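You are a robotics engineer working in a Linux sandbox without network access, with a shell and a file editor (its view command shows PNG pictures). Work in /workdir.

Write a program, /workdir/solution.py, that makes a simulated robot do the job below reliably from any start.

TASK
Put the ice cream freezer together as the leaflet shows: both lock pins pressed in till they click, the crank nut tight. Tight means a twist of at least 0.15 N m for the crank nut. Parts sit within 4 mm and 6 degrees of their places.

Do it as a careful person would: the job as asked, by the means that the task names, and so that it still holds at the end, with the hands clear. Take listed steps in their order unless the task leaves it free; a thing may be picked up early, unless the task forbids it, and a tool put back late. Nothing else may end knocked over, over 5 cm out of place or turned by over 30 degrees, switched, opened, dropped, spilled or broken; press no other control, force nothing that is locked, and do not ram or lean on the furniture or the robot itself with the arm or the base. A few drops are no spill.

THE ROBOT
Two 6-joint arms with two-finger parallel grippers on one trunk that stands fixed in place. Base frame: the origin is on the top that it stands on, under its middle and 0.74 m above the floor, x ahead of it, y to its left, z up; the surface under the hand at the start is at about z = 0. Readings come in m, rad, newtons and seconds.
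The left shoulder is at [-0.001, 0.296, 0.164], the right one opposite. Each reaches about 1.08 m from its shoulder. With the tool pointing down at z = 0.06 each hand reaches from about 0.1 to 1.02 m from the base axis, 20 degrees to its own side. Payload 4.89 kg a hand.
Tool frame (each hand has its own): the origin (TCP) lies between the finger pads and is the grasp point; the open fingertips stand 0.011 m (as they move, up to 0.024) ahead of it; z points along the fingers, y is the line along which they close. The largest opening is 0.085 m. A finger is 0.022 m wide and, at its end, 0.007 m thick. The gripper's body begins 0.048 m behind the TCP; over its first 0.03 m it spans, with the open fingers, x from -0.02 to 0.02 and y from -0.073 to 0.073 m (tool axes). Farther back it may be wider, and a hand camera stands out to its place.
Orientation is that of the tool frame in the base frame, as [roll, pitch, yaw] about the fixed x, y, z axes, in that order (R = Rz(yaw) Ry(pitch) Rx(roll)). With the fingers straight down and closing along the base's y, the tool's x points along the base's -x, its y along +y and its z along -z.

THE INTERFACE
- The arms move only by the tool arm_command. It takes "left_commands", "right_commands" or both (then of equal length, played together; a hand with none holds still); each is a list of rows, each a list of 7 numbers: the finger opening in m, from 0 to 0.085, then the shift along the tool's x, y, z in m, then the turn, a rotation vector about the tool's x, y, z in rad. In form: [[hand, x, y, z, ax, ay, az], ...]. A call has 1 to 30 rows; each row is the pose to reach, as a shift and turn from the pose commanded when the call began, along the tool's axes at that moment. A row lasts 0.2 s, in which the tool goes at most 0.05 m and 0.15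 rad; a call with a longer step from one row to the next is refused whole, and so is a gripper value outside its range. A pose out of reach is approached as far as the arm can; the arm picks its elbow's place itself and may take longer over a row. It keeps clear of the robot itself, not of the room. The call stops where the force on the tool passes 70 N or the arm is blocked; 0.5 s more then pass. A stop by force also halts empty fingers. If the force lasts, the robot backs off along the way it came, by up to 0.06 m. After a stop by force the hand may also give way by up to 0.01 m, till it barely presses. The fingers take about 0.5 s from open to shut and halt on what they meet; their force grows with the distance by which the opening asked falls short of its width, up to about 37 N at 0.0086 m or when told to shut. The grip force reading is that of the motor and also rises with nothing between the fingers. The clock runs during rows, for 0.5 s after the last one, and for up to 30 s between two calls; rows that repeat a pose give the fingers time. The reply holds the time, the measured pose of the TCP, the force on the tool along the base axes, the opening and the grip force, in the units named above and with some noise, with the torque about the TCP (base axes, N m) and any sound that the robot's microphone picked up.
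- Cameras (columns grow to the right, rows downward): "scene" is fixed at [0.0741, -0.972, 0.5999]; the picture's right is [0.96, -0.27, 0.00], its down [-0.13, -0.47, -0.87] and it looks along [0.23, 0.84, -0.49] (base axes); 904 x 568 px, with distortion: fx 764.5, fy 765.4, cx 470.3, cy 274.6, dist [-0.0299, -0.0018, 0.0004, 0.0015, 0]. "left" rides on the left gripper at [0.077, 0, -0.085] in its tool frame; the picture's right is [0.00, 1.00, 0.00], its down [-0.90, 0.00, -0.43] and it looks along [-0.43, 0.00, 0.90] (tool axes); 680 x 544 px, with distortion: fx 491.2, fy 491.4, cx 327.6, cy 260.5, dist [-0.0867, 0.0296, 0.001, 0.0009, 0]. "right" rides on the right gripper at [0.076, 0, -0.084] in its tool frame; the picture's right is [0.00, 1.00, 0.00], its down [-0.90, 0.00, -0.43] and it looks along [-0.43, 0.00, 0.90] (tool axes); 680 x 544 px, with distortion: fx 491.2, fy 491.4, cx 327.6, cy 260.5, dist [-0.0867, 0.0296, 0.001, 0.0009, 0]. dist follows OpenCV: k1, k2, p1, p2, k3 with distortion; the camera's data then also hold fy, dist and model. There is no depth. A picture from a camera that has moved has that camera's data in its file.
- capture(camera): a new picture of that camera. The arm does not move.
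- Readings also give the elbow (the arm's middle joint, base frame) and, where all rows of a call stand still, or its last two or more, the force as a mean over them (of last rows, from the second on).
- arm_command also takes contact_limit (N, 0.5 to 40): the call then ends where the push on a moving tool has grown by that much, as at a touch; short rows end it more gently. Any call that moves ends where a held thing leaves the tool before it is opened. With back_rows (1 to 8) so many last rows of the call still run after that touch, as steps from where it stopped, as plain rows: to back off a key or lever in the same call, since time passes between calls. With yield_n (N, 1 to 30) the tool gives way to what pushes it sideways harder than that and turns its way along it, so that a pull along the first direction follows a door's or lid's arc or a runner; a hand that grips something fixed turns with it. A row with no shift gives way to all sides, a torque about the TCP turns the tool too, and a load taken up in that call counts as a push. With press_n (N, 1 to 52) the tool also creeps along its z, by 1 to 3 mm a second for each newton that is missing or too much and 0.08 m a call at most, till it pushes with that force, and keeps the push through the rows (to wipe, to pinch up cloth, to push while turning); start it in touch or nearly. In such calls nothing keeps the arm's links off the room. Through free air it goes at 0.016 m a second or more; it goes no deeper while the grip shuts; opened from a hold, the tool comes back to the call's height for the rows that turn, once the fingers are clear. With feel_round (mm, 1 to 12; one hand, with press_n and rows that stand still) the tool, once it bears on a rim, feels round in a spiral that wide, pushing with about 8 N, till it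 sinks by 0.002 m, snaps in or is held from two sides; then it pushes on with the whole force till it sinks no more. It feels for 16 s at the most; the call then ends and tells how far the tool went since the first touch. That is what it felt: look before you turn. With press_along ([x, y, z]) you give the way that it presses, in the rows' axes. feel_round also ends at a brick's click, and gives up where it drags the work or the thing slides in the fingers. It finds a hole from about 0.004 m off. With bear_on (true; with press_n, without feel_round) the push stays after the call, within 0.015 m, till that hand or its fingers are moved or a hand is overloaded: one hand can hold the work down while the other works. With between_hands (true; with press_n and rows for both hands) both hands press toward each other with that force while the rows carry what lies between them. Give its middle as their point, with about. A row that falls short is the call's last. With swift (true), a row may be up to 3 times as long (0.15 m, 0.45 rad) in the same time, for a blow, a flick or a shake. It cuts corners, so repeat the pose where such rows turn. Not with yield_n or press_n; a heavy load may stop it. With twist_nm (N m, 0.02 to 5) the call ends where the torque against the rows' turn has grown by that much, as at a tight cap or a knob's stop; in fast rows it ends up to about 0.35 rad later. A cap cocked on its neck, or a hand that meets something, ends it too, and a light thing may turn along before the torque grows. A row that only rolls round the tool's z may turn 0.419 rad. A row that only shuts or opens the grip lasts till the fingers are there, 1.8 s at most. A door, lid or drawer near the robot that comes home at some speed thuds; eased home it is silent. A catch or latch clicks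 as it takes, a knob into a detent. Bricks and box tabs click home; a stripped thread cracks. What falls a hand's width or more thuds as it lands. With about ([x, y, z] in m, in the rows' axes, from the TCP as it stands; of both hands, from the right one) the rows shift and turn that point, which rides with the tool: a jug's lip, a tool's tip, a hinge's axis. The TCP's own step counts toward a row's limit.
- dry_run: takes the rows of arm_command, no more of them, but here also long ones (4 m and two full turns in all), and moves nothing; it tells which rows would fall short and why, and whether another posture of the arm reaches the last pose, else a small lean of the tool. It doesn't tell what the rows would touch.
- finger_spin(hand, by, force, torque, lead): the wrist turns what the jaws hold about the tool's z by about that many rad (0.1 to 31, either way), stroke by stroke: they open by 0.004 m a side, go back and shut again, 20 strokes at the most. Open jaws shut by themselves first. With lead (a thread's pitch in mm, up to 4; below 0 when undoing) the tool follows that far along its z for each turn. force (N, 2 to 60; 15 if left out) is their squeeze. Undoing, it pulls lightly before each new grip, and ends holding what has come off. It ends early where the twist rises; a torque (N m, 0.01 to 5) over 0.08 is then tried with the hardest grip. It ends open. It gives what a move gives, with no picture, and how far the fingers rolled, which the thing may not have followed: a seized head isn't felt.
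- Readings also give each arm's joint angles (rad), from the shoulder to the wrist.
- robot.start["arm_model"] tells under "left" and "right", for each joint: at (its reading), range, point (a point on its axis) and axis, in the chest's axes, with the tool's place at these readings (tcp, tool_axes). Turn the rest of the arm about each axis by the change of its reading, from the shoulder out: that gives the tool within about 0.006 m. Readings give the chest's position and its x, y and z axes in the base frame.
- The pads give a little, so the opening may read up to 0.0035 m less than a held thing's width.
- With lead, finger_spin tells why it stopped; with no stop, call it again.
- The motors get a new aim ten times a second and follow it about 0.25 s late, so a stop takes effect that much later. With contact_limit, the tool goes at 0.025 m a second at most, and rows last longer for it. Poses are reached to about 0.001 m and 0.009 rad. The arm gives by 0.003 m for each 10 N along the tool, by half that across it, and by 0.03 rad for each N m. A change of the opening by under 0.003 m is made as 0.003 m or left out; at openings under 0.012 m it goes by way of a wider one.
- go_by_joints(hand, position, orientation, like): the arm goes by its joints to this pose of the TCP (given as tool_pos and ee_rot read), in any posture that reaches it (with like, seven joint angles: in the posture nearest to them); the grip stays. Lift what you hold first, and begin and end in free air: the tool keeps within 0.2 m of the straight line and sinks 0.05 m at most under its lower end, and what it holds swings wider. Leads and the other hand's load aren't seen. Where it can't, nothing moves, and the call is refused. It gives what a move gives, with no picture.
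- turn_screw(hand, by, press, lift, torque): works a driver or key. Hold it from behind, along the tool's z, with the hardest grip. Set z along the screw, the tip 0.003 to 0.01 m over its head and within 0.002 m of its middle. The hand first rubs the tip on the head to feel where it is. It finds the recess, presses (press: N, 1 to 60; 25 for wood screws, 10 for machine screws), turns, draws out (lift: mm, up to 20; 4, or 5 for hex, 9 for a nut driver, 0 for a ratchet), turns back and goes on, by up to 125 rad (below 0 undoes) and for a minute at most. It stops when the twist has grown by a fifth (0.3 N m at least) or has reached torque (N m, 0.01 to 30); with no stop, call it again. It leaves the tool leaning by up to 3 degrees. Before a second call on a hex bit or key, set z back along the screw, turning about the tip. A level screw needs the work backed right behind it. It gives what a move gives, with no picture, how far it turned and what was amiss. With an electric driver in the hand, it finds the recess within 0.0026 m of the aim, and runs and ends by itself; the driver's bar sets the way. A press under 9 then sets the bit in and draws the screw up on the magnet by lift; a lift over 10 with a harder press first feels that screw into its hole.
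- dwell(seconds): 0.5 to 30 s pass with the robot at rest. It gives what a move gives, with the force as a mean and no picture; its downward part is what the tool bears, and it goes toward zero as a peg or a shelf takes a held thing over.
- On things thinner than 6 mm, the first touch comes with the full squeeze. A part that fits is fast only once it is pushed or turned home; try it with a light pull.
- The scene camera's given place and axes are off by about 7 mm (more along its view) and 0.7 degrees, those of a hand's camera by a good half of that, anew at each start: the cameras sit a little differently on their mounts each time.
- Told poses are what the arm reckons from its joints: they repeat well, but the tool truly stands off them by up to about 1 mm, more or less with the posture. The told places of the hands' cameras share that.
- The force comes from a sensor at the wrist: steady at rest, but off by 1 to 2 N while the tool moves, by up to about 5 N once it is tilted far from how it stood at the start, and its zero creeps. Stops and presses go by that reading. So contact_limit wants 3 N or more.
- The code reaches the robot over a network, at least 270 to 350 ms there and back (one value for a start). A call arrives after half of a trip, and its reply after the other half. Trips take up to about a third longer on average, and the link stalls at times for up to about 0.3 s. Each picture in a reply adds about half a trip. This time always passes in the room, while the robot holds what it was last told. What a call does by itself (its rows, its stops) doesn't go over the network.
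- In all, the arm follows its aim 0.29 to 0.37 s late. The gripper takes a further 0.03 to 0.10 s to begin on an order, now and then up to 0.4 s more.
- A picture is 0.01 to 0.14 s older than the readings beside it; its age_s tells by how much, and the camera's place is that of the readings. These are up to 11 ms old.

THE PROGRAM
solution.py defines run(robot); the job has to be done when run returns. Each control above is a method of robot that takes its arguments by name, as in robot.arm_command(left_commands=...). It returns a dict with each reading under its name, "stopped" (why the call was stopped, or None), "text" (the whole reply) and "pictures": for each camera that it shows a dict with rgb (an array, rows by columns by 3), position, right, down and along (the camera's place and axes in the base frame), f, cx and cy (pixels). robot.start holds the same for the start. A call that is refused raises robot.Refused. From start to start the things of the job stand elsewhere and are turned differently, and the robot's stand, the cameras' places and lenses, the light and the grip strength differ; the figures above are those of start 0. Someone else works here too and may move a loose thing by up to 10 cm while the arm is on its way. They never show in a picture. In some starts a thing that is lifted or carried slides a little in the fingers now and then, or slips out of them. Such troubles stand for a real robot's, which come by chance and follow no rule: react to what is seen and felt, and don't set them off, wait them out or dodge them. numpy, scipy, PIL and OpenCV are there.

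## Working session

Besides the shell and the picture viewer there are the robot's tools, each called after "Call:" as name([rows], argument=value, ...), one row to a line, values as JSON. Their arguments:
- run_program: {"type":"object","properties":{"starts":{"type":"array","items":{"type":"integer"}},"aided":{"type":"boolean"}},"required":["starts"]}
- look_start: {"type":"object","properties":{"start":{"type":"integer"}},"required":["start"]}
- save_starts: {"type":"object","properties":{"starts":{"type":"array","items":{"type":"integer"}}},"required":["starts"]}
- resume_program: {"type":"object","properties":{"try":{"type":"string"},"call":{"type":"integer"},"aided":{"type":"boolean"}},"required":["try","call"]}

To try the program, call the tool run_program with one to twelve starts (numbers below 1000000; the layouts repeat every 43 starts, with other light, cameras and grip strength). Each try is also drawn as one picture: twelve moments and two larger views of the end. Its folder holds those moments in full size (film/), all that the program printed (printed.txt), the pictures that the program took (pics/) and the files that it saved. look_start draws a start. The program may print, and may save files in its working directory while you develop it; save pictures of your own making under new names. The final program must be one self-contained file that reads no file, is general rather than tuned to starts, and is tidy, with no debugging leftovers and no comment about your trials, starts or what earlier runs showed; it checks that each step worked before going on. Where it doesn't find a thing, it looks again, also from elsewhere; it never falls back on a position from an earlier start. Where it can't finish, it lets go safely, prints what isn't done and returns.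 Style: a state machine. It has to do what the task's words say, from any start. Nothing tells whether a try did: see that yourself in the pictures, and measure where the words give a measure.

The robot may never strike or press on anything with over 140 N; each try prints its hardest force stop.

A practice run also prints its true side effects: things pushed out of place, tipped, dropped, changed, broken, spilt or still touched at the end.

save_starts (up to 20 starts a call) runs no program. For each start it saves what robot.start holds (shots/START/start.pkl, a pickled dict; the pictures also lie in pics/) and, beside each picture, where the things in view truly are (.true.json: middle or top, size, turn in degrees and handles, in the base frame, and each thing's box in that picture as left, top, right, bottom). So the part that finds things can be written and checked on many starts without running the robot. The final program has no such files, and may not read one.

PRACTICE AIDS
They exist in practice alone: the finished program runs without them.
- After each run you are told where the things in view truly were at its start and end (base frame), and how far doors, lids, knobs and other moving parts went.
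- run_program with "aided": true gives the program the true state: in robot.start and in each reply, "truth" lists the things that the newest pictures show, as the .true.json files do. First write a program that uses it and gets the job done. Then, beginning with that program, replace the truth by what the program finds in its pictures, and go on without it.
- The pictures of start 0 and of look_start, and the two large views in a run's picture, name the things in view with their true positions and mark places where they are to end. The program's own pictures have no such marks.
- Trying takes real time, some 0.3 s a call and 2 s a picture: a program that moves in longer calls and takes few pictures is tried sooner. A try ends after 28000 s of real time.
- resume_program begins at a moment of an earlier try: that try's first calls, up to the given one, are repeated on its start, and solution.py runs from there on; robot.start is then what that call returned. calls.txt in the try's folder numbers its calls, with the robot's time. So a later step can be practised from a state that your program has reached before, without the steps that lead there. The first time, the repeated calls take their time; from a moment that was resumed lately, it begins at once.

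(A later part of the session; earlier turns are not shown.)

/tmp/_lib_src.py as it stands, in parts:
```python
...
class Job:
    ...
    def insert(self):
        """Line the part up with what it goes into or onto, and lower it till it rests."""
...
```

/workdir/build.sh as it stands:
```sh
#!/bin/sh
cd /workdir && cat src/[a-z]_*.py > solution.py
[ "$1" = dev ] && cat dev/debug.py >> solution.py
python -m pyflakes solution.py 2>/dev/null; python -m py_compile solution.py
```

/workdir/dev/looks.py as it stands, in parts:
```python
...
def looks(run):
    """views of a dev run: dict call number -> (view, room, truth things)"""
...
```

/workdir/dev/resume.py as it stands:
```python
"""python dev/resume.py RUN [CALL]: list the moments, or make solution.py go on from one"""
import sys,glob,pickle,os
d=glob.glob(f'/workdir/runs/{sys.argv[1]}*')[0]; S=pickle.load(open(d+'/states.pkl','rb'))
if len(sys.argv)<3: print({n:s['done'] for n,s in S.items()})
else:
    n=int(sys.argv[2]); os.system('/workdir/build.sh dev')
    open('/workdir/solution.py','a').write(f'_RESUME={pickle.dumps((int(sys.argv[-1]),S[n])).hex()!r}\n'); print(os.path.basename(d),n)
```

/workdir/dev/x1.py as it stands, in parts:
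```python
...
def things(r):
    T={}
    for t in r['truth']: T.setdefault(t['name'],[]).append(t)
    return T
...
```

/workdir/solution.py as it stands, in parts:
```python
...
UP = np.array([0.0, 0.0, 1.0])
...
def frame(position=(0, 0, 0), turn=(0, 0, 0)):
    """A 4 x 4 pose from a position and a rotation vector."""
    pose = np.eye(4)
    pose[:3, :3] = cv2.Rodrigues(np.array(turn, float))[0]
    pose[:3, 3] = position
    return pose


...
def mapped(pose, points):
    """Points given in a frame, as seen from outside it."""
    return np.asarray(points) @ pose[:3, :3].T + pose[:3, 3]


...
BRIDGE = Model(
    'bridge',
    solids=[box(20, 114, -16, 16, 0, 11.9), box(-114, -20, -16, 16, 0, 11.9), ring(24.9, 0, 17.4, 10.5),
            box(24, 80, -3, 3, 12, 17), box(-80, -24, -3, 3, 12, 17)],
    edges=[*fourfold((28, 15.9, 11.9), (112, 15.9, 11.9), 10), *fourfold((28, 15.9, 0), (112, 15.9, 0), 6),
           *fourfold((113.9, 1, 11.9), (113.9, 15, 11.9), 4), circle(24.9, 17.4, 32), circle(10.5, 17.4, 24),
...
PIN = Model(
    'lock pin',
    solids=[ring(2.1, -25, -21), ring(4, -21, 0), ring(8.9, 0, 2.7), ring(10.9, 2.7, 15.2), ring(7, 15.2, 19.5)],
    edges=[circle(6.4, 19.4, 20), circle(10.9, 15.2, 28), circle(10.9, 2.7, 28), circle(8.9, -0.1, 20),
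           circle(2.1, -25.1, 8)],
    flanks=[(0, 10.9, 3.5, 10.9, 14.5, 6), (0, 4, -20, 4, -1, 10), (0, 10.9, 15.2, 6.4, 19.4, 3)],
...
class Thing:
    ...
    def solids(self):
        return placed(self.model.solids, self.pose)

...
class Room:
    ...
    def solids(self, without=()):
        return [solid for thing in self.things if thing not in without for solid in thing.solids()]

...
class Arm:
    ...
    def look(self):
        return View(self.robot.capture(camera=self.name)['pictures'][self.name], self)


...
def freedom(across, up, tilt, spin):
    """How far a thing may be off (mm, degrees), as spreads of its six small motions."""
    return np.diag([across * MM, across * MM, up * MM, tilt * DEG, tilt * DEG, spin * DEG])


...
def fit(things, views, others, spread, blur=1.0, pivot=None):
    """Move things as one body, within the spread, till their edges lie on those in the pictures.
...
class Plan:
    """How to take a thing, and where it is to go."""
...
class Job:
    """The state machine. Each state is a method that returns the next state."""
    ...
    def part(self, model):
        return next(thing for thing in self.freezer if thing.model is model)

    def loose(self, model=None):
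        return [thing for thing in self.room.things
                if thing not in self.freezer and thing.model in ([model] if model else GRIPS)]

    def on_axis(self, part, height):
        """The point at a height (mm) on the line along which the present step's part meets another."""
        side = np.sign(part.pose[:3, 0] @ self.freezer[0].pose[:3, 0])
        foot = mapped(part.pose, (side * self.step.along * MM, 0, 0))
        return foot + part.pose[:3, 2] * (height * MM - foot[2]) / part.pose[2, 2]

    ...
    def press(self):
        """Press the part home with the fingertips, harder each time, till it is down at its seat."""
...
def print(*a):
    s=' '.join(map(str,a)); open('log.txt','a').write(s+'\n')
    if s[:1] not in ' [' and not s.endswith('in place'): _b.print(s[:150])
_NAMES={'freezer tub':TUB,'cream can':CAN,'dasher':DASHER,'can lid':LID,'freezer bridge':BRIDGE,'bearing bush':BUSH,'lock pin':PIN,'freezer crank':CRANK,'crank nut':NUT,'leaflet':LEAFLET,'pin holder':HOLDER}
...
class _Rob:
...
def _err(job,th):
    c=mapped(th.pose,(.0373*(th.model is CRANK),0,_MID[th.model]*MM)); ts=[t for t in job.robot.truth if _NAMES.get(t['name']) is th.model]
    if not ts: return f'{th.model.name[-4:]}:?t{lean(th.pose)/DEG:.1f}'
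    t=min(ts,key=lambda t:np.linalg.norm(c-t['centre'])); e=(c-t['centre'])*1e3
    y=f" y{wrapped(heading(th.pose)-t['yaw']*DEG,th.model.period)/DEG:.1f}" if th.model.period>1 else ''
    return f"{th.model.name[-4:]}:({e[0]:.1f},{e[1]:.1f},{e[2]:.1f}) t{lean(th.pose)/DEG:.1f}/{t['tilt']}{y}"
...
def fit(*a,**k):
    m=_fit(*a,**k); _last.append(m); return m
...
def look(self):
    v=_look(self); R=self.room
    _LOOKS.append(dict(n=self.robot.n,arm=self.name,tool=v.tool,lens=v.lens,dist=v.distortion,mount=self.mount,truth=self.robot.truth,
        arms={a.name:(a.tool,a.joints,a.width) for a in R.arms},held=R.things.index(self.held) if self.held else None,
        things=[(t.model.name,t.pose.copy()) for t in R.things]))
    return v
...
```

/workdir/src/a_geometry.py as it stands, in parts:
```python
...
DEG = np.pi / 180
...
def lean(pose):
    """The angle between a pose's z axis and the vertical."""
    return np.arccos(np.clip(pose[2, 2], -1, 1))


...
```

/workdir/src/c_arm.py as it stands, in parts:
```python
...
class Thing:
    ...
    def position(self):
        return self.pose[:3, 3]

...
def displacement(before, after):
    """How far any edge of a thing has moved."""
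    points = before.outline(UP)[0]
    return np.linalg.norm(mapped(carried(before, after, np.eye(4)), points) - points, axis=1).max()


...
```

```bash
cd /workdir && cat src/e_vision.py | sed -n 1,170p; python3 dev/resume.py 044_start32
```

```text
# ------------------------------------------------------------------- pictures

def sampled(image, pixels):
    """An image's values at pixel positions (n, m, 2)."""
    return cv2.remap(image, pixels.astype(np.float32), None, cv2.INTER_LINEAR, borderMode=cv2.BORDER_REPLICATE)


class View:
    """A picture of a hand camera, with where it was taken from."""

    def __init__(self, picture, arm):
        axes = np.stack([picture[axis] for axis in ('right', 'down', 'along')], 1)
        self.arm = arm
        self.tool = frame(arm.tool[:3, 3], Rotation.from_matrix(axes @ CAMERA[:3, :3].T).as_rotvec())
        self.lens = np.array([[picture['f'], 0, picture['cx']], [0, picture['fy'], picture['cy']], [0, 0, 1]])
        self.distortion = np.array(picture['dist'], float)
        self.image = picture['rgb'].astype(np.float32)
        self.size = np.array(self.image.shape[1::-1])
        self.robot = arm.solids(camera=False) + arm.partner.solids() + Room.POLE
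        self.load = placed(arm.load, arm.tool)

    @property
    def pose(self):
        return self.tool @ self.arm.mount

    def project(self, points):
        """The pixels of points, and which of them lie in the picture."""
        local = mapped(inverse(self.pose), points)
        x, y = np.moveaxis(local[..., :2] / np.maximum(local[..., 2:], 1e-3), -1, 0)
        k1, k2, p1, p2, k3 = self.distortion
        square = np.minimum(x * x + y * y, 2)
        radial = 1 + square * (k1 + square * (k2 + square * k3))
        pixels = np.stack([x * radial + 2 * p1 * x * y + p2 * (square + 2 * x * x),
                           y * radial + 2 * p2 * x * y + p1 * (square + 2 * y * y)], -1)
        pixels = pixels * self.lens.diagonal()[:2] + self.lens[:2, 2]
        return pixels, (local[..., 2] > 0.02) & ((pixels > 3) & (pixels < self.size - 4)).all(-1)

    def sights(self, step):
        """For a grid of pixels, the points where their rays meet the table or end far off."""
        grid = np.stack(np.meshgrid(*(np.arange(0.0, size, step) for size in self.size)), -1)
        plane = cv2.undistortPoints(grid.reshape(-1, 1, 2), self.lens, self.distortion).reshape(grid.shape)
        rays = np.dstack([plane, np.ones(grid.shape[:2])]) @ self.pose[:3, :3].T
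        return self.pose[:3, 3] + rays * self.pose[2, 3] / np.maximum(-rays[..., 2:], 0.1)

    def shows(self, points, solids):
        """Which points are in the picture and behind neither the robot, its load, nor these solids."""
        inside = self.project(points)[1]
        if inside.any():
            inside[inside] = ~hidden(self.robot + self.load + solids, self.pose[:3, 3], points[inside])
        return inside

    def edges_across(self, pixels, tangents, reach):
        """Offsets (n, 5) along the normals of the clearest edges within reach, and how clear they are."""
        normals = tangents[:, ::-1] * (1, -1)
        offsets = np.arange(-np.ceil(reach) - 2, np.ceil(reach) + 2.1, 0.5)
        across = pixels[:, None] + normals[:, None] * offsets[:, None]
        profile = np.mean([sampled(self.image, across + tangents[:, None] * t) for t in (-1.5, 0, 1.5)], 0)
        slope = np.linalg.norm(ndimage.gaussian_filter1d(profile, 1.4, axis=1, order=1), axis=2)
        contrast = slope / (ndimage.gaussian_filter1d(profile.mean(2), 3, axis=1) + 30)
        before, here, after = slope[:, 2:-4], slope[:, 3:-3], slope[:, 4:-2]
        peaks = np.where((here > before) & (here >= after), contrast[:, 3:-3], 0)
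        exact = offsets[3:-3] + 0.25 * (before - after) / np.minimum(before + after - 2 * here, -1e-6)
        best = np.argsort(-peaks, 1)[:, :5]
        peaks = np.take_along_axis(peaks, best, 1) ** 2
        return np.take_along_axis(exact, best, 1), peaks / (peaks + 0.04 ** 2)


# -------------------------------------------------------------- matching edges

def freedom(across, up, tilt, spin):
    """How far a thing may be off (mm, degrees), as spreads of its six small motions."""
    return np.diag([across * MM, across * MM, up * MM, tilt * DEG, tilt * DEG, spin * DEG])


def edge_evidence(things, views, others, pivot, spread, widest):
    """For the visible edge points: how they move with the things, and the edges found near them."""
    solids = others + [solid for thing in things for solid in thing.solids()]
    found = []
    for view in views:
        outlines = [thing.outline(view.pose[:3, 3]) for thing in things]
        points, tangents = (np.vstack(part) for part in zip(*outlines))
        seen = np.flatnonzero(view.shows(points, solids))
        if things[0].lying and not things[0].model.small:    # a circle seen edge on must not count many times
            seen = seen[np.unique(view.project(points[seen])[0] // 8, axis=0, return_index=True)[1]]
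        if len(seen) < 6:
            continue
        points, tangents = points[seen], tangents[seen]
        pixels = view.project(points)[0]
        along = unit(view.project(points + 1e-4 * tangents)[0] - pixels)
        motions = spread[:3].T + np.cross(spread[3:].T, (points - pivot)[:, None])
        moves = (view.project(points[:, None] + 0.01 * motions)[0] - pixels[:, None]) / 0.01
        rates = (moves * (along[:, ::-1] * (1, -1))[:, None]).sum(2)
        reach = np.clip(2.5 * np.linalg.norm(rates, axis=1).max() * widest, 3, 45)
        found.append((rates, *view.edges_across(pixels, along, reach)))
    return [np.vstack(part) for part in zip(*found)]


def agreement(steps, rates, offsets, clearness, tolerance):
    """How well each found edge agrees with its edge point after each of some steps."""
    misses = offsets - (steps @ rates.T)[..., None]
    return clearness * np.exp(-0.5 * np.minimum((misses / tolerance) ** 2, 50))


@dataclass
class Match:
    share: float = 0.0   # of the visible edge points, how many lie on an edge
    count: int = 0       # how many are visible

    @property
    def merit(self):
        return (self.share - 0.3) * self.count

    @property
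    def trust(self):
        """The share, discounted where few points are visible."""
        return 0.3 + self.merit / (self.count + 20)


def fit(things, views, others, spread, blur=1.0, pivot=None):
    """Move things as one body, within the spread, till their edges lie on those in the pictures.

    Others are solids that may hide them; blur is how many pixels an edge may be off.
    """
    chance = np.random.default_rng(0)
    pivot = things[0].position.copy() if pivot is None else pivot
    gone = np.zeros(spread.shape[1])
    for widest in (1, 0.3, 0):
        evidence = edge_evidence(things, views, others, pivot, spread, widest)
        if not evidence:
            return Match()
        rates, offsets, _ = evidence
        coarse = max(np.linalg.norm(rates, axis=1).mean() * widest / 3, 1.3 * blur)
        steps = chance.normal(size=(300 if widest else 1, len(gone))) * widest
        steps[0] = 0
        steps = steps[np.argsort(-agreement(steps, *evidence, coarse).max(2).sum(1))[:10]]
        for tolerance in np.geomspace(coarse, 0.8 * blur, 8):
            weights = agreement(steps, *evidence, tolerance)
            weights /= (weights.sum(2, keepdims=True) + 0.15) * max(tolerance, blur) ** 2
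            normal = (rates.T * weights.sum(2)[:, None]) @ rates + np.eye(len(gone))
            steps = np.linalg.solve(normal, ((weights * offsets).sum(2) @ rates - gone)[..., None])[..., 0]
        scores = agreement(steps, *evidence, blur).max(2).sum(1)
        best = np.argmax(scores - 0.5 * ((steps + gone) ** 2).sum(1))
        motion = spread @ steps[best]
        for thing in things:
            thing.pose = frame(pivot + motion[:3], motion[3:]) @ frame(-pivot) @ thing.pose
        pivot, gone = pivot + motion[:3], gone + steps[best]
        match = Match(scores[best] / len(rates), len(rates))
    return match


def best_fit(trials, views, others, spread):
    """Fit each of some guesses at a thing; gives the best match and its guess."""
    return max(((fit([trial], views, others, spread), trial) for trial in trials), key=lambda entry: entry[0].merit)


def calibrate(arm, views):
    """Find where a hand's camera really sits, from where its open fingers appear."""
    view = copy.copy(views[0])
    view.image, view.robot = np.mean([other.image for other in views], 0), []
    fingers = Thing(FINGERS, view.tool.copy())
    eye = view.pose
    match = fit([fingers], [view], [], np.kron(np.eye(2), eye[:3, :3]) @ freedom(2.5, 6, 0.5, 0.5), 0.35)
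    arm.mount = inverse(fingers.pose) @ eye
    return match
{26: 0, 69: 1, 108: 2, 148: 3, 189: 4, 245: 5, 275: 5, 369: 5, 419: 5, 469: 5, 519: 5, 569: 5, 619: 5, 669: 5}
```

```bash
cd /workdir && cat src/f_search.py; sed -n 1,210p src/a_geometry.py
```

```text
# -------------------------------------------------------------- finding things

CELL = 0.004
TABLE_X, TABLE_Y = np.arange(-0.08, 0.92, CELL), np.arange(-0.72, 0.84, CELL)


def colour_maps(image):
    """How much each pixel shows each colour, judged against the table, which fills most of a picture."""
    logs = np.log(cv2.GaussianBlur(image, (0, 0), 1) + 8)
    red, green, blue = np.moveaxis(logs - np.median(logs[::4, ::4], (0, 1)), 2, 0)
    warm, cold, light = red - green, blue - green, (red + green + blue) / 3
    slope = np.hypot(*np.gradient(light))
    ruddy = ramp(warm, 0.08, 0.18) * ramp(warm, 0.6, 0.45)
    return {'green': ramp(warm, -0.12, -0.3) * ramp(cold, 0.35, 0.15),
            'blue': ramp(cold, 0.25, 0.45) * ramp(warm, -0.05, -0.2),
            'red': ramp(warm, 0.45, 0.75),
            'brass': ramp(cold, -0.28, -0.5) * ramp(warm, 0.7, 0.5),
            'wood': ruddy * ramp(cold, -0.1, -0.2),
            'brown': ruddy * ramp(cold, -0.32, -0.2),
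            'tan': ramp(warm, 0.04, 0.09) * ramp(warm, 0.35, 0.25) * ramp(cold, -0.03, -0.09),
            'dark': ramp(light, -0.3, -0.9) * ramp(np.abs(warm), 0.3, 0.15),
            'edged': ramp(cv2.GaussianBlur(slope, (0, 0), 1.5), 0.015, 0.06),
            'table': ramp(np.abs(warm), 0.25, 0.15) * ramp(cold, 0.42, 0.3) * ramp(light, -0.9, -0.6)}


class Mosaic:
    """What some views show, laid out over the table, except for what is already accounted for."""

    def __init__(self, views):
        self.views = views
        self.colours = [colour_maps(view.image) for view in views]
        self.sights = [view.sights(4) for view in views]
        self.covered = [hidden(view.robot + view.load, view.pose[:3, 3], sights.reshape(-1, 3))
                        for view, sights in zip(views, self.sights)]
        self.right_end, self.left_end, self.front_end = self.table_ends()

    def on_table(self, x, y):
        return (x > -0.03) & (x < self.front_end) & (y > self.right_end) & (y < self.left_end)

    def cover(self, solids):
        for view, sights, covered in zip(self.views, self.sights, self.covered):
            covered |= hidden(solids, view.pose[:3, 3], sights.reshape(-1, 3))

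    def layer(self, colour, height):
        """How much of a colour the views show at a height over each cell; NaN where none looks."""
        cells = np.stack(np.broadcast_arrays(TABLE_X[:, None], TABLE_Y, height), -1)
        total = weight = 0
        for view, colours, sights, covered in zip(self.views, self.colours, self.sights, self.covered):
            pixels, inside = view.project(cells)
            free = 1 - cv2.dilate(covered.reshape(sights.shape[:2]).astype(np.float32), None)
            seen = inside * sampled(free, pixels / 4)
            total, weight = total + seen * sampled(colours[colour], pixels), weight + seen
        return np.where(weight > 0.3, total / np.maximum(weight, 0.3), np.nan).astype(np.float32)

    def candidates(self, model, rest):
        """The poses in which the colours best suit a model that lies in this way, with their scores."""
        colours, pose = model.colours_in(rest), model.resting(*rest)
        if rest in model.falls:
            pose = frame(-mapped(pose, spots(model.outline(UP))).mean(0) * (1, 1, 0)) @ pose
        groups, layers = [], {}
        for name, points in colours.items():
            group = []
            for point in mapped(pose, points):
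                key = name, max(round(point[2] / CELL), 0)
                if key not in layers:
                    layer = self.layer(name.split()[-1], key[1] * CELL)
                    layer = np.nan_to_num(1 - layer, nan=0.7) if 'not' in name else np.nan_to_num(layer, nan=0.2)
                    layers[key] = np.pad(layer, 60)
                group.append((point, layers[key]))
            groups.append(group)
        period, radius = (2 * np.pi, 0.07) if rest in model.falls else (model.period, model.radius)
        headings = np.arange(0, period or 0.01, 1.5 * CELL / radius)
        scores = np.ones((len(headings), len(TABLE_X), len(TABLE_Y)), np.float32)
        for score, angle in zip(scores, headings):
            turn = yawed(angle)[:2, :3] / CELL
            for group in groups:
                corners = [np.rint(turn @ point).astype(int) + 60 for point, _ in group]
                score *= sum(layer[i:i + len(TABLE_X), j:j + len(TABLE_Y)]
                             for (i, j), (_, layer) in zip(corners, group)) / len(group)
        scores = ndimage.gaussian_filter(scores * self.on_table(TABLE_X[:, None], TABLE_Y), (0.5, 0.6, 0.6), mode='wrap')
        window = (2 * int(len(headings) / (period or 1) / 2) + 1, 7, 7)
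        peaks = np.argwhere((scores == ndimage.maximum_filter(scores, window, mode='wrap'))
                            & (scores > max(0.12, 0.6 * scores.max())))
        return [(scores[k, i, j], shift(TABLE_X[i], TABLE_Y[j]) @ yawed(headings[k]) @ pose)
                for k, i, j in sorted(peaks, key=lambda peak: -scores[tuple(peak)])[:8]]

    def table_ends(self):
        """Where the table is seen to end: to the right, to the left and ahead."""
        table = self.layer('table', 0)

        def end(strip, places, least):
            beyond = (places > least) & (np.nansum(strip, 0) <= 0.5 * np.isfinite(strip).sum(0))
            return places[beyond].min(initial=places.max())
        across = table[(TABLE_X > 0.15) & (TABLE_X < 0.7)]
        return (-end(across, -TABLE_Y, 0.5), end(across, TABLE_Y, 0.55),
                end(table[:, np.abs(TABLE_Y) < 0.5].T, TABLE_X, 0.7))


def hollowness(can, views, others):
    """Whether the end that is taken for a can's mouth looks hollow (up to 1) or flat (down to -1)."""
    points = mapped(can.pose, spots(circle(15, 128.5, 6), circle(28, 128.5, 12), circle(38, 128.5, 18)))
    total, weight = 0, 0.1
    for view in views:
        facing = unit(view.pose[:3, 3] - points[0]) @ can.pose[:3, 2]
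        seen = view.shows(points, others)
        if facing > 0.2 and seen.sum() > 3:
            logs = np.log(view.image.mean(2) + 8)
            values = sampled(logs, view.project(points[None, seen])[0]) - np.median(logs)
            hollow = max(ramp(values.std(), 0.07, 0.17), ramp(values.mean(), -0.7, -1.2))
            total, weight = total + (2 * hollow - 1) * facing * seen.mean(), weight + facing * seen.mean()
    return total / weight


def recognise(thing, views, others, across, upset):
    """Try the ways in which a thing may lie about where it is thought to be, and keep the best.

    The way that it is thought to lie gives way only to a clearly better one. If it may have been
    upset, it may also lie in its fallen ways, or aslant on something.
    """
    model = thing.model
    middle = next(iter(model.colours_in(thing.rest).values())).mean(0)
    place = mapped(thing.pose, middle) * (1, 1, 0)
    floors = {0}
    for solid in others:
        top = solid.pose[2, 3] + solid.half[2]
        if solid.pose[2, 2] > 0.99 and top < 0.035 and model.small \
                and solid.distance(place[None] + UP * solid.pose[2, 3])[0] < 0.008:
            floors.add(round(top / (2 * MM)) * 2 * MM)
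    tries = []
    for rest, floor in itertools.product(model.ways_to_lie(upset), floors):
        if not model.small and rest[0] != thing.rest[0]:
            continue
        if rest[0] % 180 == 0:
            turns, tilt = {0, model.period / 2}, 0.01
            spin = min(6 * MM / model.radius / DEG, 20) if model.period else 0.01
        elif model.small:
            turns, tilt, spin = np.arange(12) * 30 * DEG, 0.01, 20
        else:
            turns, tilt, spin = (0,), 2 * bool(model.period), 4
        for turn in turns:
            pose = yawed(thing.bearing + turn) @ model.resting(*rest)
            trial = Thing(model, frame(place - mapped(pose, middle) * (1, 1, 0) + UP * floor) @ pose)
            favour = 1.2 if rest == thing.rest and displacement(thing, trial) < 3 * MM else 1
            pivot = mapped(trial.pose, middle) if trial.lying and not model.small else None
            match = fit([trial], views, others, freedom(across, 1, tilt, spin), 1.2, pivot)
            tries.append((match.merit * favour, match, trial))
    _, match, best = max(tries, key=lambda entry: entry[0])
    thing.pose = best.pose
    if model is CAN and thing.lying:
        flipped = Thing(CAN, thing.pose @ shift(z=128 * MM) @ frame(turn=(np.pi, 0, 0)))
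        if hollowness(flipped, views, others) > hollowness(thing, views, others) + 0.2:
            thing.pose = flipped.pose
    elif upset and not model.small and match.trust < 0.6:
        spread = freedom(across, 8, 5, 3 if model.period else 0.01)
        aslant = fit([best], views, others, spread, 1.2, mapped(best.pose, middle))
        if aslant.trust > match.trust + 0.1:
            thing.pose, match = best.pose, aslant
    return match


def search(mosaic, model, others, upset=False):
    """The thing of this model that the mosaic's views show, if there is one."""
    best, least = None, 1.65
    for rest in model.rests[:1] if model.small else model.ways_to_lie(upset):
        for score, pose in mosaic.candidates(model, rest):
            thing = Thing(model, pose)
            match = recognise(thing, mosaic.views, others, 5, upset)
            quality = score + 0.2 * (rest in model.falls) + 2 * match.trust
            if quality > least and (not thing.fallen or mosaic.on_table(*thing.skin().T[:2]).all()):
                best, least = thing, quality
    return best
"""Assemble the ice cream freezer with two arms and their hand cameras.

The parts are known as simple solids with edges and colours. These models are
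matched to pictures, both on the table and in the fingers, and they also serve
to keep the arms clear of everything. The job itself is the state machine in
the class Job. Lengths are in metres, except in the part models (millimetres).
"""
import copy
import itertools
from dataclasses import dataclass, field, replace
from enum import Enum
from functools import cached_property

import cv2
import numpy as np
from scipy import ndimage
from scipy.sparse.csgraph import dijkstra
from scipy.spatial.transform import Rotation

MM = 1e-3
DEG = np.pi / 180
UP = np.array([0.0, 0.0, 1.0])


class Trouble(Exception):
    """A step did not go as it should."""


class NoWay(Trouble):
    """An arm cannot get to where it should."""


class Lost(Trouble):
    """A thing is not where it should be."""


# --------------------------------------------------------------------- frames

def frame(position=(0, 0, 0), turn=(0, 0, 0)):
    """A 4 x 4 pose from a position and a rotation vector."""
    pose = np.eye(4)
    pose[:3, :3] = cv2.Rodrigues(np.array(turn, float))[0]
    pose[:3, 3] = position
    return pose


def shift(x=0.0, y=0.0, z=0.0):
    return frame((x, y, z))


def yawed(angle):
    return frame(turn=(0, 0, angle))


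def pitched(angle):
    return frame(turn=(0, angle, 0))


def inverse(pose):
    return np.linalg.inv(pose)


def mapped(pose, points):
    """Points given in a frame, as seen from outside it."""
    return np.asarray(points) @ pose[:3, :3].T + pose[:3, 3]


def turn_of(pose):
    return Rotation.from_matrix(pose[:3, :3]).as_rotvec()


def heading(pose):
    """The turn of a pose about the vertical, read from its y axis."""
    return np.arctan2(-pose[0, 1], pose[1, 1])


def lean(pose):
    """The angle between a pose's z axis and the vertical."""
    return np.arccos(np.clip(pose[2, 2], -1, 1))


def wrapped(angle, period=2 * np.pi):
    return (angle + period / 2) % period - period / 2


def unit(vectors):
    return vectors / np.maximum(np.linalg.norm(vectors, axis=-1, keepdims=True), 1e-12)


def ramp(value, zero, one):
    return np.clip((value - zero) / (one - zero), 0, 1)


def blend(first, last, share):
    """The pose a share of the way along the straight line between two poses."""
    step = inverse(first) @ last
    return first @ frame(step[:3, 3] * share, turn_of(step) * share)


HAND_DOWN = pitched(np.pi)


# --------------------------------------------------------------------- solids

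@dataclass(eq=False)
class Solid:
    """A box with these half sizes or, with a hole radius, a ring about its z axis."""
    pose: np.ndarray
    half: np.ndarray
    hole: float = None

    def placed(self, pose):
        return Solid(pose @ self.pose, self.half, self.hole)

    def local(self, points):
        return (points - self.pose[:3, 3]) @ self.pose[:3, :3]

    def distance(self, points):
        """Signed distance of points from the surface."""
        p = self.local(points)
        if self.hole is None:
            excess = np.abs(p) - self.half
        else:
            radius = np.hypot(p[:, 0], p[:, 1])
            across = radius - self.half[0]
            if self.hole:
                across = np.maximum(across, self.hole - radius)
            excess = np.stack([across, np.abs(p[:, 2]) - self.half[2]], 1)
        return np.linalg.norm(np.maximum(excess, 0), axis=1) + np.minimum(excess.max(1), 0)

    def hides(self, eye, points):
        """Which points the solid hides from the eye; grazing rays pass."""
        start = self.local(eye)
        way = self.local(points) - start
        way[np.abs(way) < 1e-9] = 1e-9
        half = self.half - 0.3 * MM
        ends = np.stack([(-half - start) / way, (half - start) / way])
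        near = np.maximum(ends.min(0).max(1), 0)
        far = np.minimum(ends.max(0).min(1), 1 - 1.2 * MM / np.linalg.norm(way, axis=1))
        if self.hole is None:
            return near < far
        closest = -(way[:, :2] @ start[:2]) / (way[:, :2] ** 2).sum(1)
        least, first, last = (np.linalg.norm(start[:2] + way[:, :2] * t[:, None], axis=1)
                              for t in (np.clip(closest, near, far), near, far))
        return (near < far) & (least < half[0]) & (np.maximum(first, last) > self.hole + 0.3 * MM)

    def skin(self, step):
        """Points on the surface, about a step apart."""
        x, y, z = (np.linspace(-h, h, int(np.ceil(2 * h / step)) + 1) for h in self.half)
        if self.hole is None:
            points = np.stack(np.meshgrid(x, y, z), -1).reshape(-1, 3)
            points = points[(np.abs(points) > self.half - 1e-9).any(1)]
        else:
            angles = np.linspace(0, 2 * np.pi, max(12, 3 * len(x)), endpoint=False)
            points = np.array([(self.half[0] * np.cos(a), self.half[0] * np.sin(a), h)
                               for a in angles for h in z])
        return mapped(self.pose, points)


def box(x0, x1, y0, y1, z0, z1):
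    """A box between these bounds (mm)."""
    low, high = np.array([x0, y0, z0]) * MM, np.array([x1, y1, z1]) * MM
    return Solid(frame((low + high) / 2), np.abs(high - low) / 2)


def ring(radius, z0, z1, hole=0, x=0):
    """An upright cylinder, perhaps with a bore (mm)."""
    return Solid(shift(x * MM, 0, (z0 + z1) / 2 * MM),
                 np.array([radius, radius, (z1 - z0) / 2]) * MM, hole * MM)


def rod(start, end, radius):
    """A cylinder between two points (m)."""
    start, end = np.asarray(start, float), np.asarray(end, float)
    way = unit(end - start)
    axis = np.cross(UP, way) + (1e-9, 0, 0)
    pose = frame((start + end) / 2, unit(axis) * np.arccos(np.clip(way[2], -1, 1)))
    return Solid(pose, np.array([radius, radius, np.linalg.norm(end - start) / 2]), 0.0)


def placed(solids, pose):
    return [solid.placed(pose) for solid in solids]


def gaps(solids, points, horizon=0.12):
    """Distance of each point from the nearest solid, as far as the horizon."""
    flat = points.reshape(-1, 3)
    result = np.full(len(flat), horizon)
    low, high = flat.min(0) - horizon, flat.max(0) + horizon
    for solid in solids:
        middle, reach = solid.pose[:3, 3], np.abs(solid.pose[:3, :3]) @ solid.half
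        if (middle + reach > low).all() and (middle - reach < high).all():
            near = np.flatnonzero((np.abs(flat - middle) < reach + horizon).all(1))
            result[near] = np.minimum(result[near], solid.distance(flat[near]))
    return result.reshape(points.shape[:-1])


def hidden(solids, eye, points):
    """Which points lie behind any of the solids, seen from the eye."""
    result = np.zeros(len(points), bool)
    sight = unit(points - eye)
    for solid in solids:
        way = solid.pose[:3, 3] - eye
        spare = way @ way - solid.half @ solid.half
        near = np.flatnonzero(~result & (sight @ way > (np.sqrt(spare) if spare > 0 else -np.inf)))
        if len(near):
            result[near] = solid.hides(eye, points[near])
    return result
```

```bash
cd /workdir && python3 dev/resume.py 044_start32 275 312 && cat >> solution.py <<'E'
def run(robot):
    rob=_Rob(robot)
    n,S=_pickle.loads(bytes.fromhex(_RESUME)); rob.n=n
    rob.start={**S['start'],**rob.dwell(seconds=.5)}; rob.start['pictures']={h:rob.capture(camera=h)['pictures'][h] for h in('left','right')}
    j=Job(rob); R=j.room; M={m.name:m for m in _NAMES.values()}; j.uncalibrated={}; j.done=S['done']; R.left_wall,R.front_wall=S['walls']; R.unseen=[]
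    R.things=[Thing(M[a],b) for a,b in S['things']]; j.freezer=[R.things[i] for i in S['freezer']]
    for a,(m,o) in zip(j.arms,S['arms']): a.mount,a.opening=m,o
    pin=j.loose(PIN)[0]; arm=j.arms[1]; arm.opening=arm.width
    pin.pose=frame(j.on_axis(j.part(BRIDGE),204))
    j.plan=Plan(0,arm,None,pin,None,None,.036,pin.pose,j.step)
    v=arm.look()
    for sp in (freedom(1.5,1,1,.01),freedom(1,1.5,9,.01)):
        t=copy.copy(pin); m=fit([t],[v],R.solids([pin]),sp,1,mapped(pin.pose,(0,0,-.016))); _b.print(_err(j,t),m,t.position)
    pin.pose=t.pose
    j.freezer.append(pin)
    pin.pose=frame(mapped(pin.pose,(0,0,.018))-UP*.018)
    try: j.press()
    except Trouble as e: _b.print(e)
    arm.look(); _b.print(_err(j,pin))
E
```

```text
044_start32 275
```

Call:
resume_program(try="044_start32", call=312, aided=true)

```text
start 32: the program ran to its end; ended at 527 s after 20 calls; force stops 0; side effects: none; picture: runs/045_start32/film.png
truly, at the start (base frame, m): freezer tub middle [0.418, 0.091, 0.094], turned -67.0 degrees; cream can middle [0.181, 0.331, 0.064], turned 117.0 degrees; dasher middle [0.485, 0.395, 0.104], turned 86.0 degrees; can lid middle [0.148, 0.174, 0.015], turned -55.0 degrees; freezer bridge middle [0.47, -0.256, 0.009], turned -104.0 degrees; bearing bush middle [0.187, -0.079, 0.012], turned 46.0 degrees; freezer crank middle [0.141, -0.17, 0.026], turned -60.0 degrees; lock pin middle [0.169, -0.263, 0.011], turned -65.0 degrees; lock pin middle [0.3, -0.413, 0.011], turned -76.0 degrees; crank nut middle [0.301, -0.21, 0.012], turned -64.0 degrees; leaflet middle [0.681, 0.11, 0.133], turned -92.0 degrees; pin holder middle [0.375, -0.23, 0.015], turned -90.0 degrees
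truly, at the end (base frame, m): freezer tub middle [0.418, 0.091, 0.094], turned -67.0 degrees; cream can middle [0.418, 0.09, 0.08], turned -110.0 degrees; dasher middle [0.418, 0.09, 0.124], turned 53.0 degrees; can lid middle [0.419, 0.09, 0.15], turned -22.0 degrees; freezer bridge middle [0.418, 0.091, 0.185], turned -67.0 degrees; bearing bush middle [0.187, -0.079, 0.012], turned 46.0 degrees; freezer crank middle [0.141, -0.17, 0.026], turned -60.0 degrees; lock pin middle [0.38, 0.183, 0.186], turned -106.0 degrees; lock pin middle [0.456, -0.002, 0.186], turned -173.0 degrees; crank nut middle [0.301, -0.21, 0.012], turned -64.0 degrees; leaflet middle [0.681, 0.11, 0.133], turned -92.0 degrees; pin holder middle [0.375, -0.23, 0.015], turned -90.0 degrees
 pin:(-2.0,0.0,-1.0) t2.4/15 Match(share=np.float64(0.43404274875037296), count=98) [ 0.44889563 -0.00291018  0.20446964]
 pin:(-0.2,0.4,-0.0) t16.5/15 Match(share=np.float64(0.6244227654964688), count=89) [ 0.4500812  -0.00273861  0.20538124]
 pin:(-10.9,-1.9,0.0) t0.0/1
```

```bash
cd /workdir && cat dev/ed.py && cat dev/x42.py && cat dev/looks.py && ls runs/045_start32 runs/045_start32/pics && grep -n "def displacement" -A8 src/*.py && sed -n 300,318p src/h_job.py
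```

```text
class Ed:
    def __init__(s,p): s.p='/workdir/'+p; s.s=open(s.p).read()
    def rep(s,a,b,n=1):
        assert s.s.count(a)==n,(a,s.s.count(a)); s.s=s.s.replace(a,b); return s
    def between(s,a,b,new):
        i=s.s.index(a); j=s.s.index(b,i+1); s.s=s.s[:i]+new+s.s[j:]; return s
    def save(s): open(s.p,'w').write(s.s)
import sys; sys.path.insert(0,'/workdir/dev')
from x38 import *
V=looks(sys.argv[1]); ims=[]; G=Job.sight_held.__globals__
for n in map(int,sys.argv[2:]):
    v=V[n]; j=Job.__new__(Job); j.room=v.room; rec=[]; old=G['fit']
    def f(*a,**k):
        m=old(*a,**k); rec.append((round(m.trust,2),round(lean(a[0][0].pose)/DEG))); return m
    G['fit']=f; j.sight_held(v); G['fit']=old; t=v.arm.held; print(n,[(float(a),b) for a,b in rec]); v.load=[]
    ims.append(marked(v,t,v.room.solids([t])))
H=max(i.shape[0] for i in ims); W=max(i.shape[1] for i in ims)
grid([np.pad(i,((0,H-i.shape[0]),(0,W-i.shape[1]),(0,0))) for i in ims],2)
import sys; sys.path.insert(0,'/workdir/dev')
from data import *
MODELS={m.name:m for m in NAMES.values()}
def looks(run):
    """views of a dev run: dict call number -> (view, room, truth things)"""
    d=min(glob.glob(f"/workdir/runs/{run}*"),key=len); st,L=pickle.load(open(d+'/looks.pkl','rb')); rb=Rb(); rb.start=st
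    pics=sorted(glob.glob(d+'/pics/*.png'),key=lambda f:int(os.path.basename(f).split('_')[0])); pics=pics[len(pics)-len(L):]
    mounts={l['arm']:l['mount'] for l in L}; out={}
    for l,f in zip(L,pics):
        room=Room(); room.unseen=[]; A={h:Arm(rb,h,room) for h in('left','right')}
        for h,a in A.items(): a.tool,a.joints,a.width=l['arms'][h]; a.mount=mounts.get(h,CAMERA)
        room.things=[Thing(MODELS[n],p) for n,p in l['things']]; a=A[l['arm']]
        if l['held'] is not None: a.take(room.things[l['held']])
        v=View.__new__(View); v.arm=a; v.tool=l['tool']; v.lens=l['lens']; v.distortion=l['dist']; v.file=f; v.size=np.array([680,544])
        v.image=cv2.imread(f)[...,::-1].astype(np.float32); v.robot=a.solids(camera=False)+a.partner.solids()+Room.POLE; v.load=placed(a.load,a.tool)
        v.room=room; v.truth=[true_thing(t) for t in uniq(l['truth'])]; v.n=l['n']; out[l['n']]=v
    return out
def crop(v,things,k=3,others=(),size=None,mark=True):
    p=np.vstack([t.outline(v.pose[:3,3])[0] for t in things]); u,ins=v.project(p); u=u[ins]
    lo=np.maximum(u.min(0)-15,0).astype(int); hi=np.minimum(u.max(0)+15,v.size).astype(int)
    if size: k=min(size/(hi-lo).max(),8)
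    v=copy.copy(v); v.load=[]
    im=draw(v,things if mark else [],others,k); return im[int(lo[1]*k):int(hi[1]*k),int(lo[0]*k):int(hi[0]*k)]
runs/045_start32:
calls.txt
film
film.png
log.txt
looks.pkl
pics
printed.txt
solution.py

runs/045_start32/pics:
354_right.json
354_right.png
356_left.json
356_left.png
357_right.json
357_right.png
359_right.json
359_right.png
375_right.json
375_right.png
src/c_arm.py:55:def displacement(before, after):
src/c_arm.py-56-    """How far any edge of a thing has moved."""
src/c_arm.py-57-    points = before.outline(UP)[0]
src/c_arm.py-58-    return np.linalg.norm(mapped(carried(before, after, np.eye(4)), points) - points, axis=1).max()
src/c_arm.py-59-
src/c_arm.py-60-
src/c_arm.py-61-class Room:
src/c_arm.py-62-    """Everything that the arms have to keep clear of."""
src/c_arm.py-63-    POLE = [ring(52, 0, 42), box(-105, 72, -32, 32, 0, 107), rod((0, 0, 0.1), (-0.14, 0, 0.64), 0.019),
        """Open the fingers, draw them back and look at what was held."""
        arm.held = None
        arm.grip(self.plan.opening)
        arm.back_off(0.05)
        return arm.look()

    def set_down(self):
        """Put the part on the table. If it touches too early a second time, it hangs lower than it seemed to."""
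        arm, plan = self.carrier, self.plan
        thing = arm.held
        arm.travel(shift(z=0.05) @ plan.target @ inverse(arm.hold))
        self.sight_held(arm.look())
        tool = plan.target @ inverse(arm.hold)
        if not arm.slide(shift(z=0.012) @ tool, 0.005, contact_limit=TOUCH):
            arm.slide(shift(z=-0.004) @ tool, 0.002, contact_limit=TOUCH)
        elif not plan.balked:
            plan.target, plan.balked = None, True
            raise Lost(f'something lies where the {thing.model.name} was to be put')
        if not self.confirm(thing, [self.let_go(arm)], 5):
```

```bash
cd /workdir && cat > dev/x44.py <<'E'
import sys; sys.path.insert(0,'/workdir/dev')
from looks import *
V=looks('045_start32'); print(list(V))
v=V[min(V)]; R=v.room; pin=[t for t in R.things if t.model is PIN and t.position[2]>.2][0]
tr=[t for t in v.truth if t.model is PIN]; print(pin.position,[t.position for t in tr])
rng=np.random.default_rng(1)
for name,sp,pv in (('plain',freedom(4,1.5,9,.01),None),('pivot',freedom(1.5,1.5,9,.01),-.016)):
  for k in range(8):
    t=copy.copy(pin); t.pose=frame(rng.normal(0,.0007,3))@t.pose; t0=copy.copy(t)
    m=fit([t],[v],R.solids([pin]),sp,1,None if pv is None else mapped(t.pose,(0,0,pv)))
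    print(name,round(m.trust,2),m.count,round(lean(t.pose)/DEG),t.position.round(4),round(displacement(t0,t)*1e3,1))
E
export OMP_NUM_THREADS=1 OPENBLAS_NUM_THREADS=1; python3 dev/x44.py; grep -n "check_seat\|def inspect\|best_fit" src/*.py
```

```text
[316]
[ 0.46 -0.    0.2 ] [array([0.38, 0.18, 0.16]), array([ 0.45, -0.  ,  0.21])]
plain 0.38 95 6 [ 0.46 -0.01  0.2 ] 8.2
plain 0.31 97 19 [ 0.46 -0.    0.2 ] 10.5
plain 0.41 90 21 [ 0.46 -0.01  0.21] 11.7
plain 0.38 94 5 [ 0.46 -0.01  0.2 ] 7.4
plain 0.43 87 23 [ 0.46 -0.    0.2 ] 15.3
plain 0.44 84 22 [ 0.46 -0.    0.2 ] 15.2
plain 0.39 94 20 [ 0.46 -0.    0.2 ] 8.7
plain 0.43 86 22 [ 0.46 -0.01  0.21] 12.8
pivot 0.34 98 11 [ 0.46 -0.    0.2 ] 4.9
pivot 0.37 96 15 [ 0.46 -0.01  0.21] 10.6
pivot 0.38 94 6 [ 0.46 -0.01  0.2 ] 6.4
pivot 0.34 93 17 [ 0.45 -0.01  0.2 ] 10.6
pivot 0.36 99 15 [ 0.45 -0.01  0.21] 10.5
pivot 0.35 95 13 [ 0.46 -0.    0.2 ] 7.3
pivot 0.34 94 16 [ 0.45 -0.01  0.2 ] 9.4
pivot 0.34 95 17 [ 0.45 -0.01  0.2 ] 10.3
src/e_vision.py:153:def best_fit(trials, views, others, spread):
src/h_job.py:361:        self.check_seat(thing, view)
src/h_job.py:385:    def check_seat(self, thing, view):
src/h_job.py:461:            match, best = best_fit(trials, views, others + nut.solids(), freedom(0.5, 1, 2, 4))
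src/h_job.py:565:    def inspect(self):
src/h_job.py:576:        match, best = best_fit(trials, views, others, spread)
```

```bash
cd /workdir && sed -i "s|^tr=|v.image=cv2.imread('runs/045_start32/pics/359_right.png')[...,::-1].astype(np.float32); pin.pose=shift(.4566,-.0012,.2044)\ntr=|" dev/x44.py && export OMP_NUM_THREADS=1 OPENBLAS_NUM_THREADS=1; python3 dev/x44.py
```

```text
[316]
[ 0.46 -0.    0.2 ] [array([0.38, 0.18, 0.16]), array([ 0.45, -0.  ,  0.21])]
plain 0.55 95 11 [ 0.45 -0.    0.21] 12.0
plain 0.55 96 11 [ 0.45 -0.    0.21] 10.8
plain 0.55 96 11 [ 0.45 -0.    0.21] 11.3
plain 0.55 96 11 [ 0.45 -0.    0.21] 11.8
plain 0.55 96 11 [ 0.45 -0.    0.21] 11.1
plain 0.56 95 11 [ 0.45 -0.    0.21] 12.1
plain 0.55 95 11 [ 0.45 -0.    0.21] 11.1
plain 0.57 90 17 [ 0.45 -0.    0.21] 13.1
pivot 0.55 96 11 [ 0.45 -0.    0.21] 9.4
pivot 0.56 91 16 [ 0.45 -0.    0.21] 12.5
pivot 0.56 89 17 [ 0.45 -0.    0.21] 13.9
pivot 0.58 95 17 [ 0.45 -0.    0.21] 14.1
pivot 0.56 91 16 [ 0.45 -0.    0.21] 12.3
pivot 0.56 91 17 [ 0.45 -0.    0.21] 12.7
pivot 0.55 96 11 [ 0.45 -0.    0.21] 11.1
pivot 0.55 96 11 [ 0.45 -0.    0.2 ] 11.2
```

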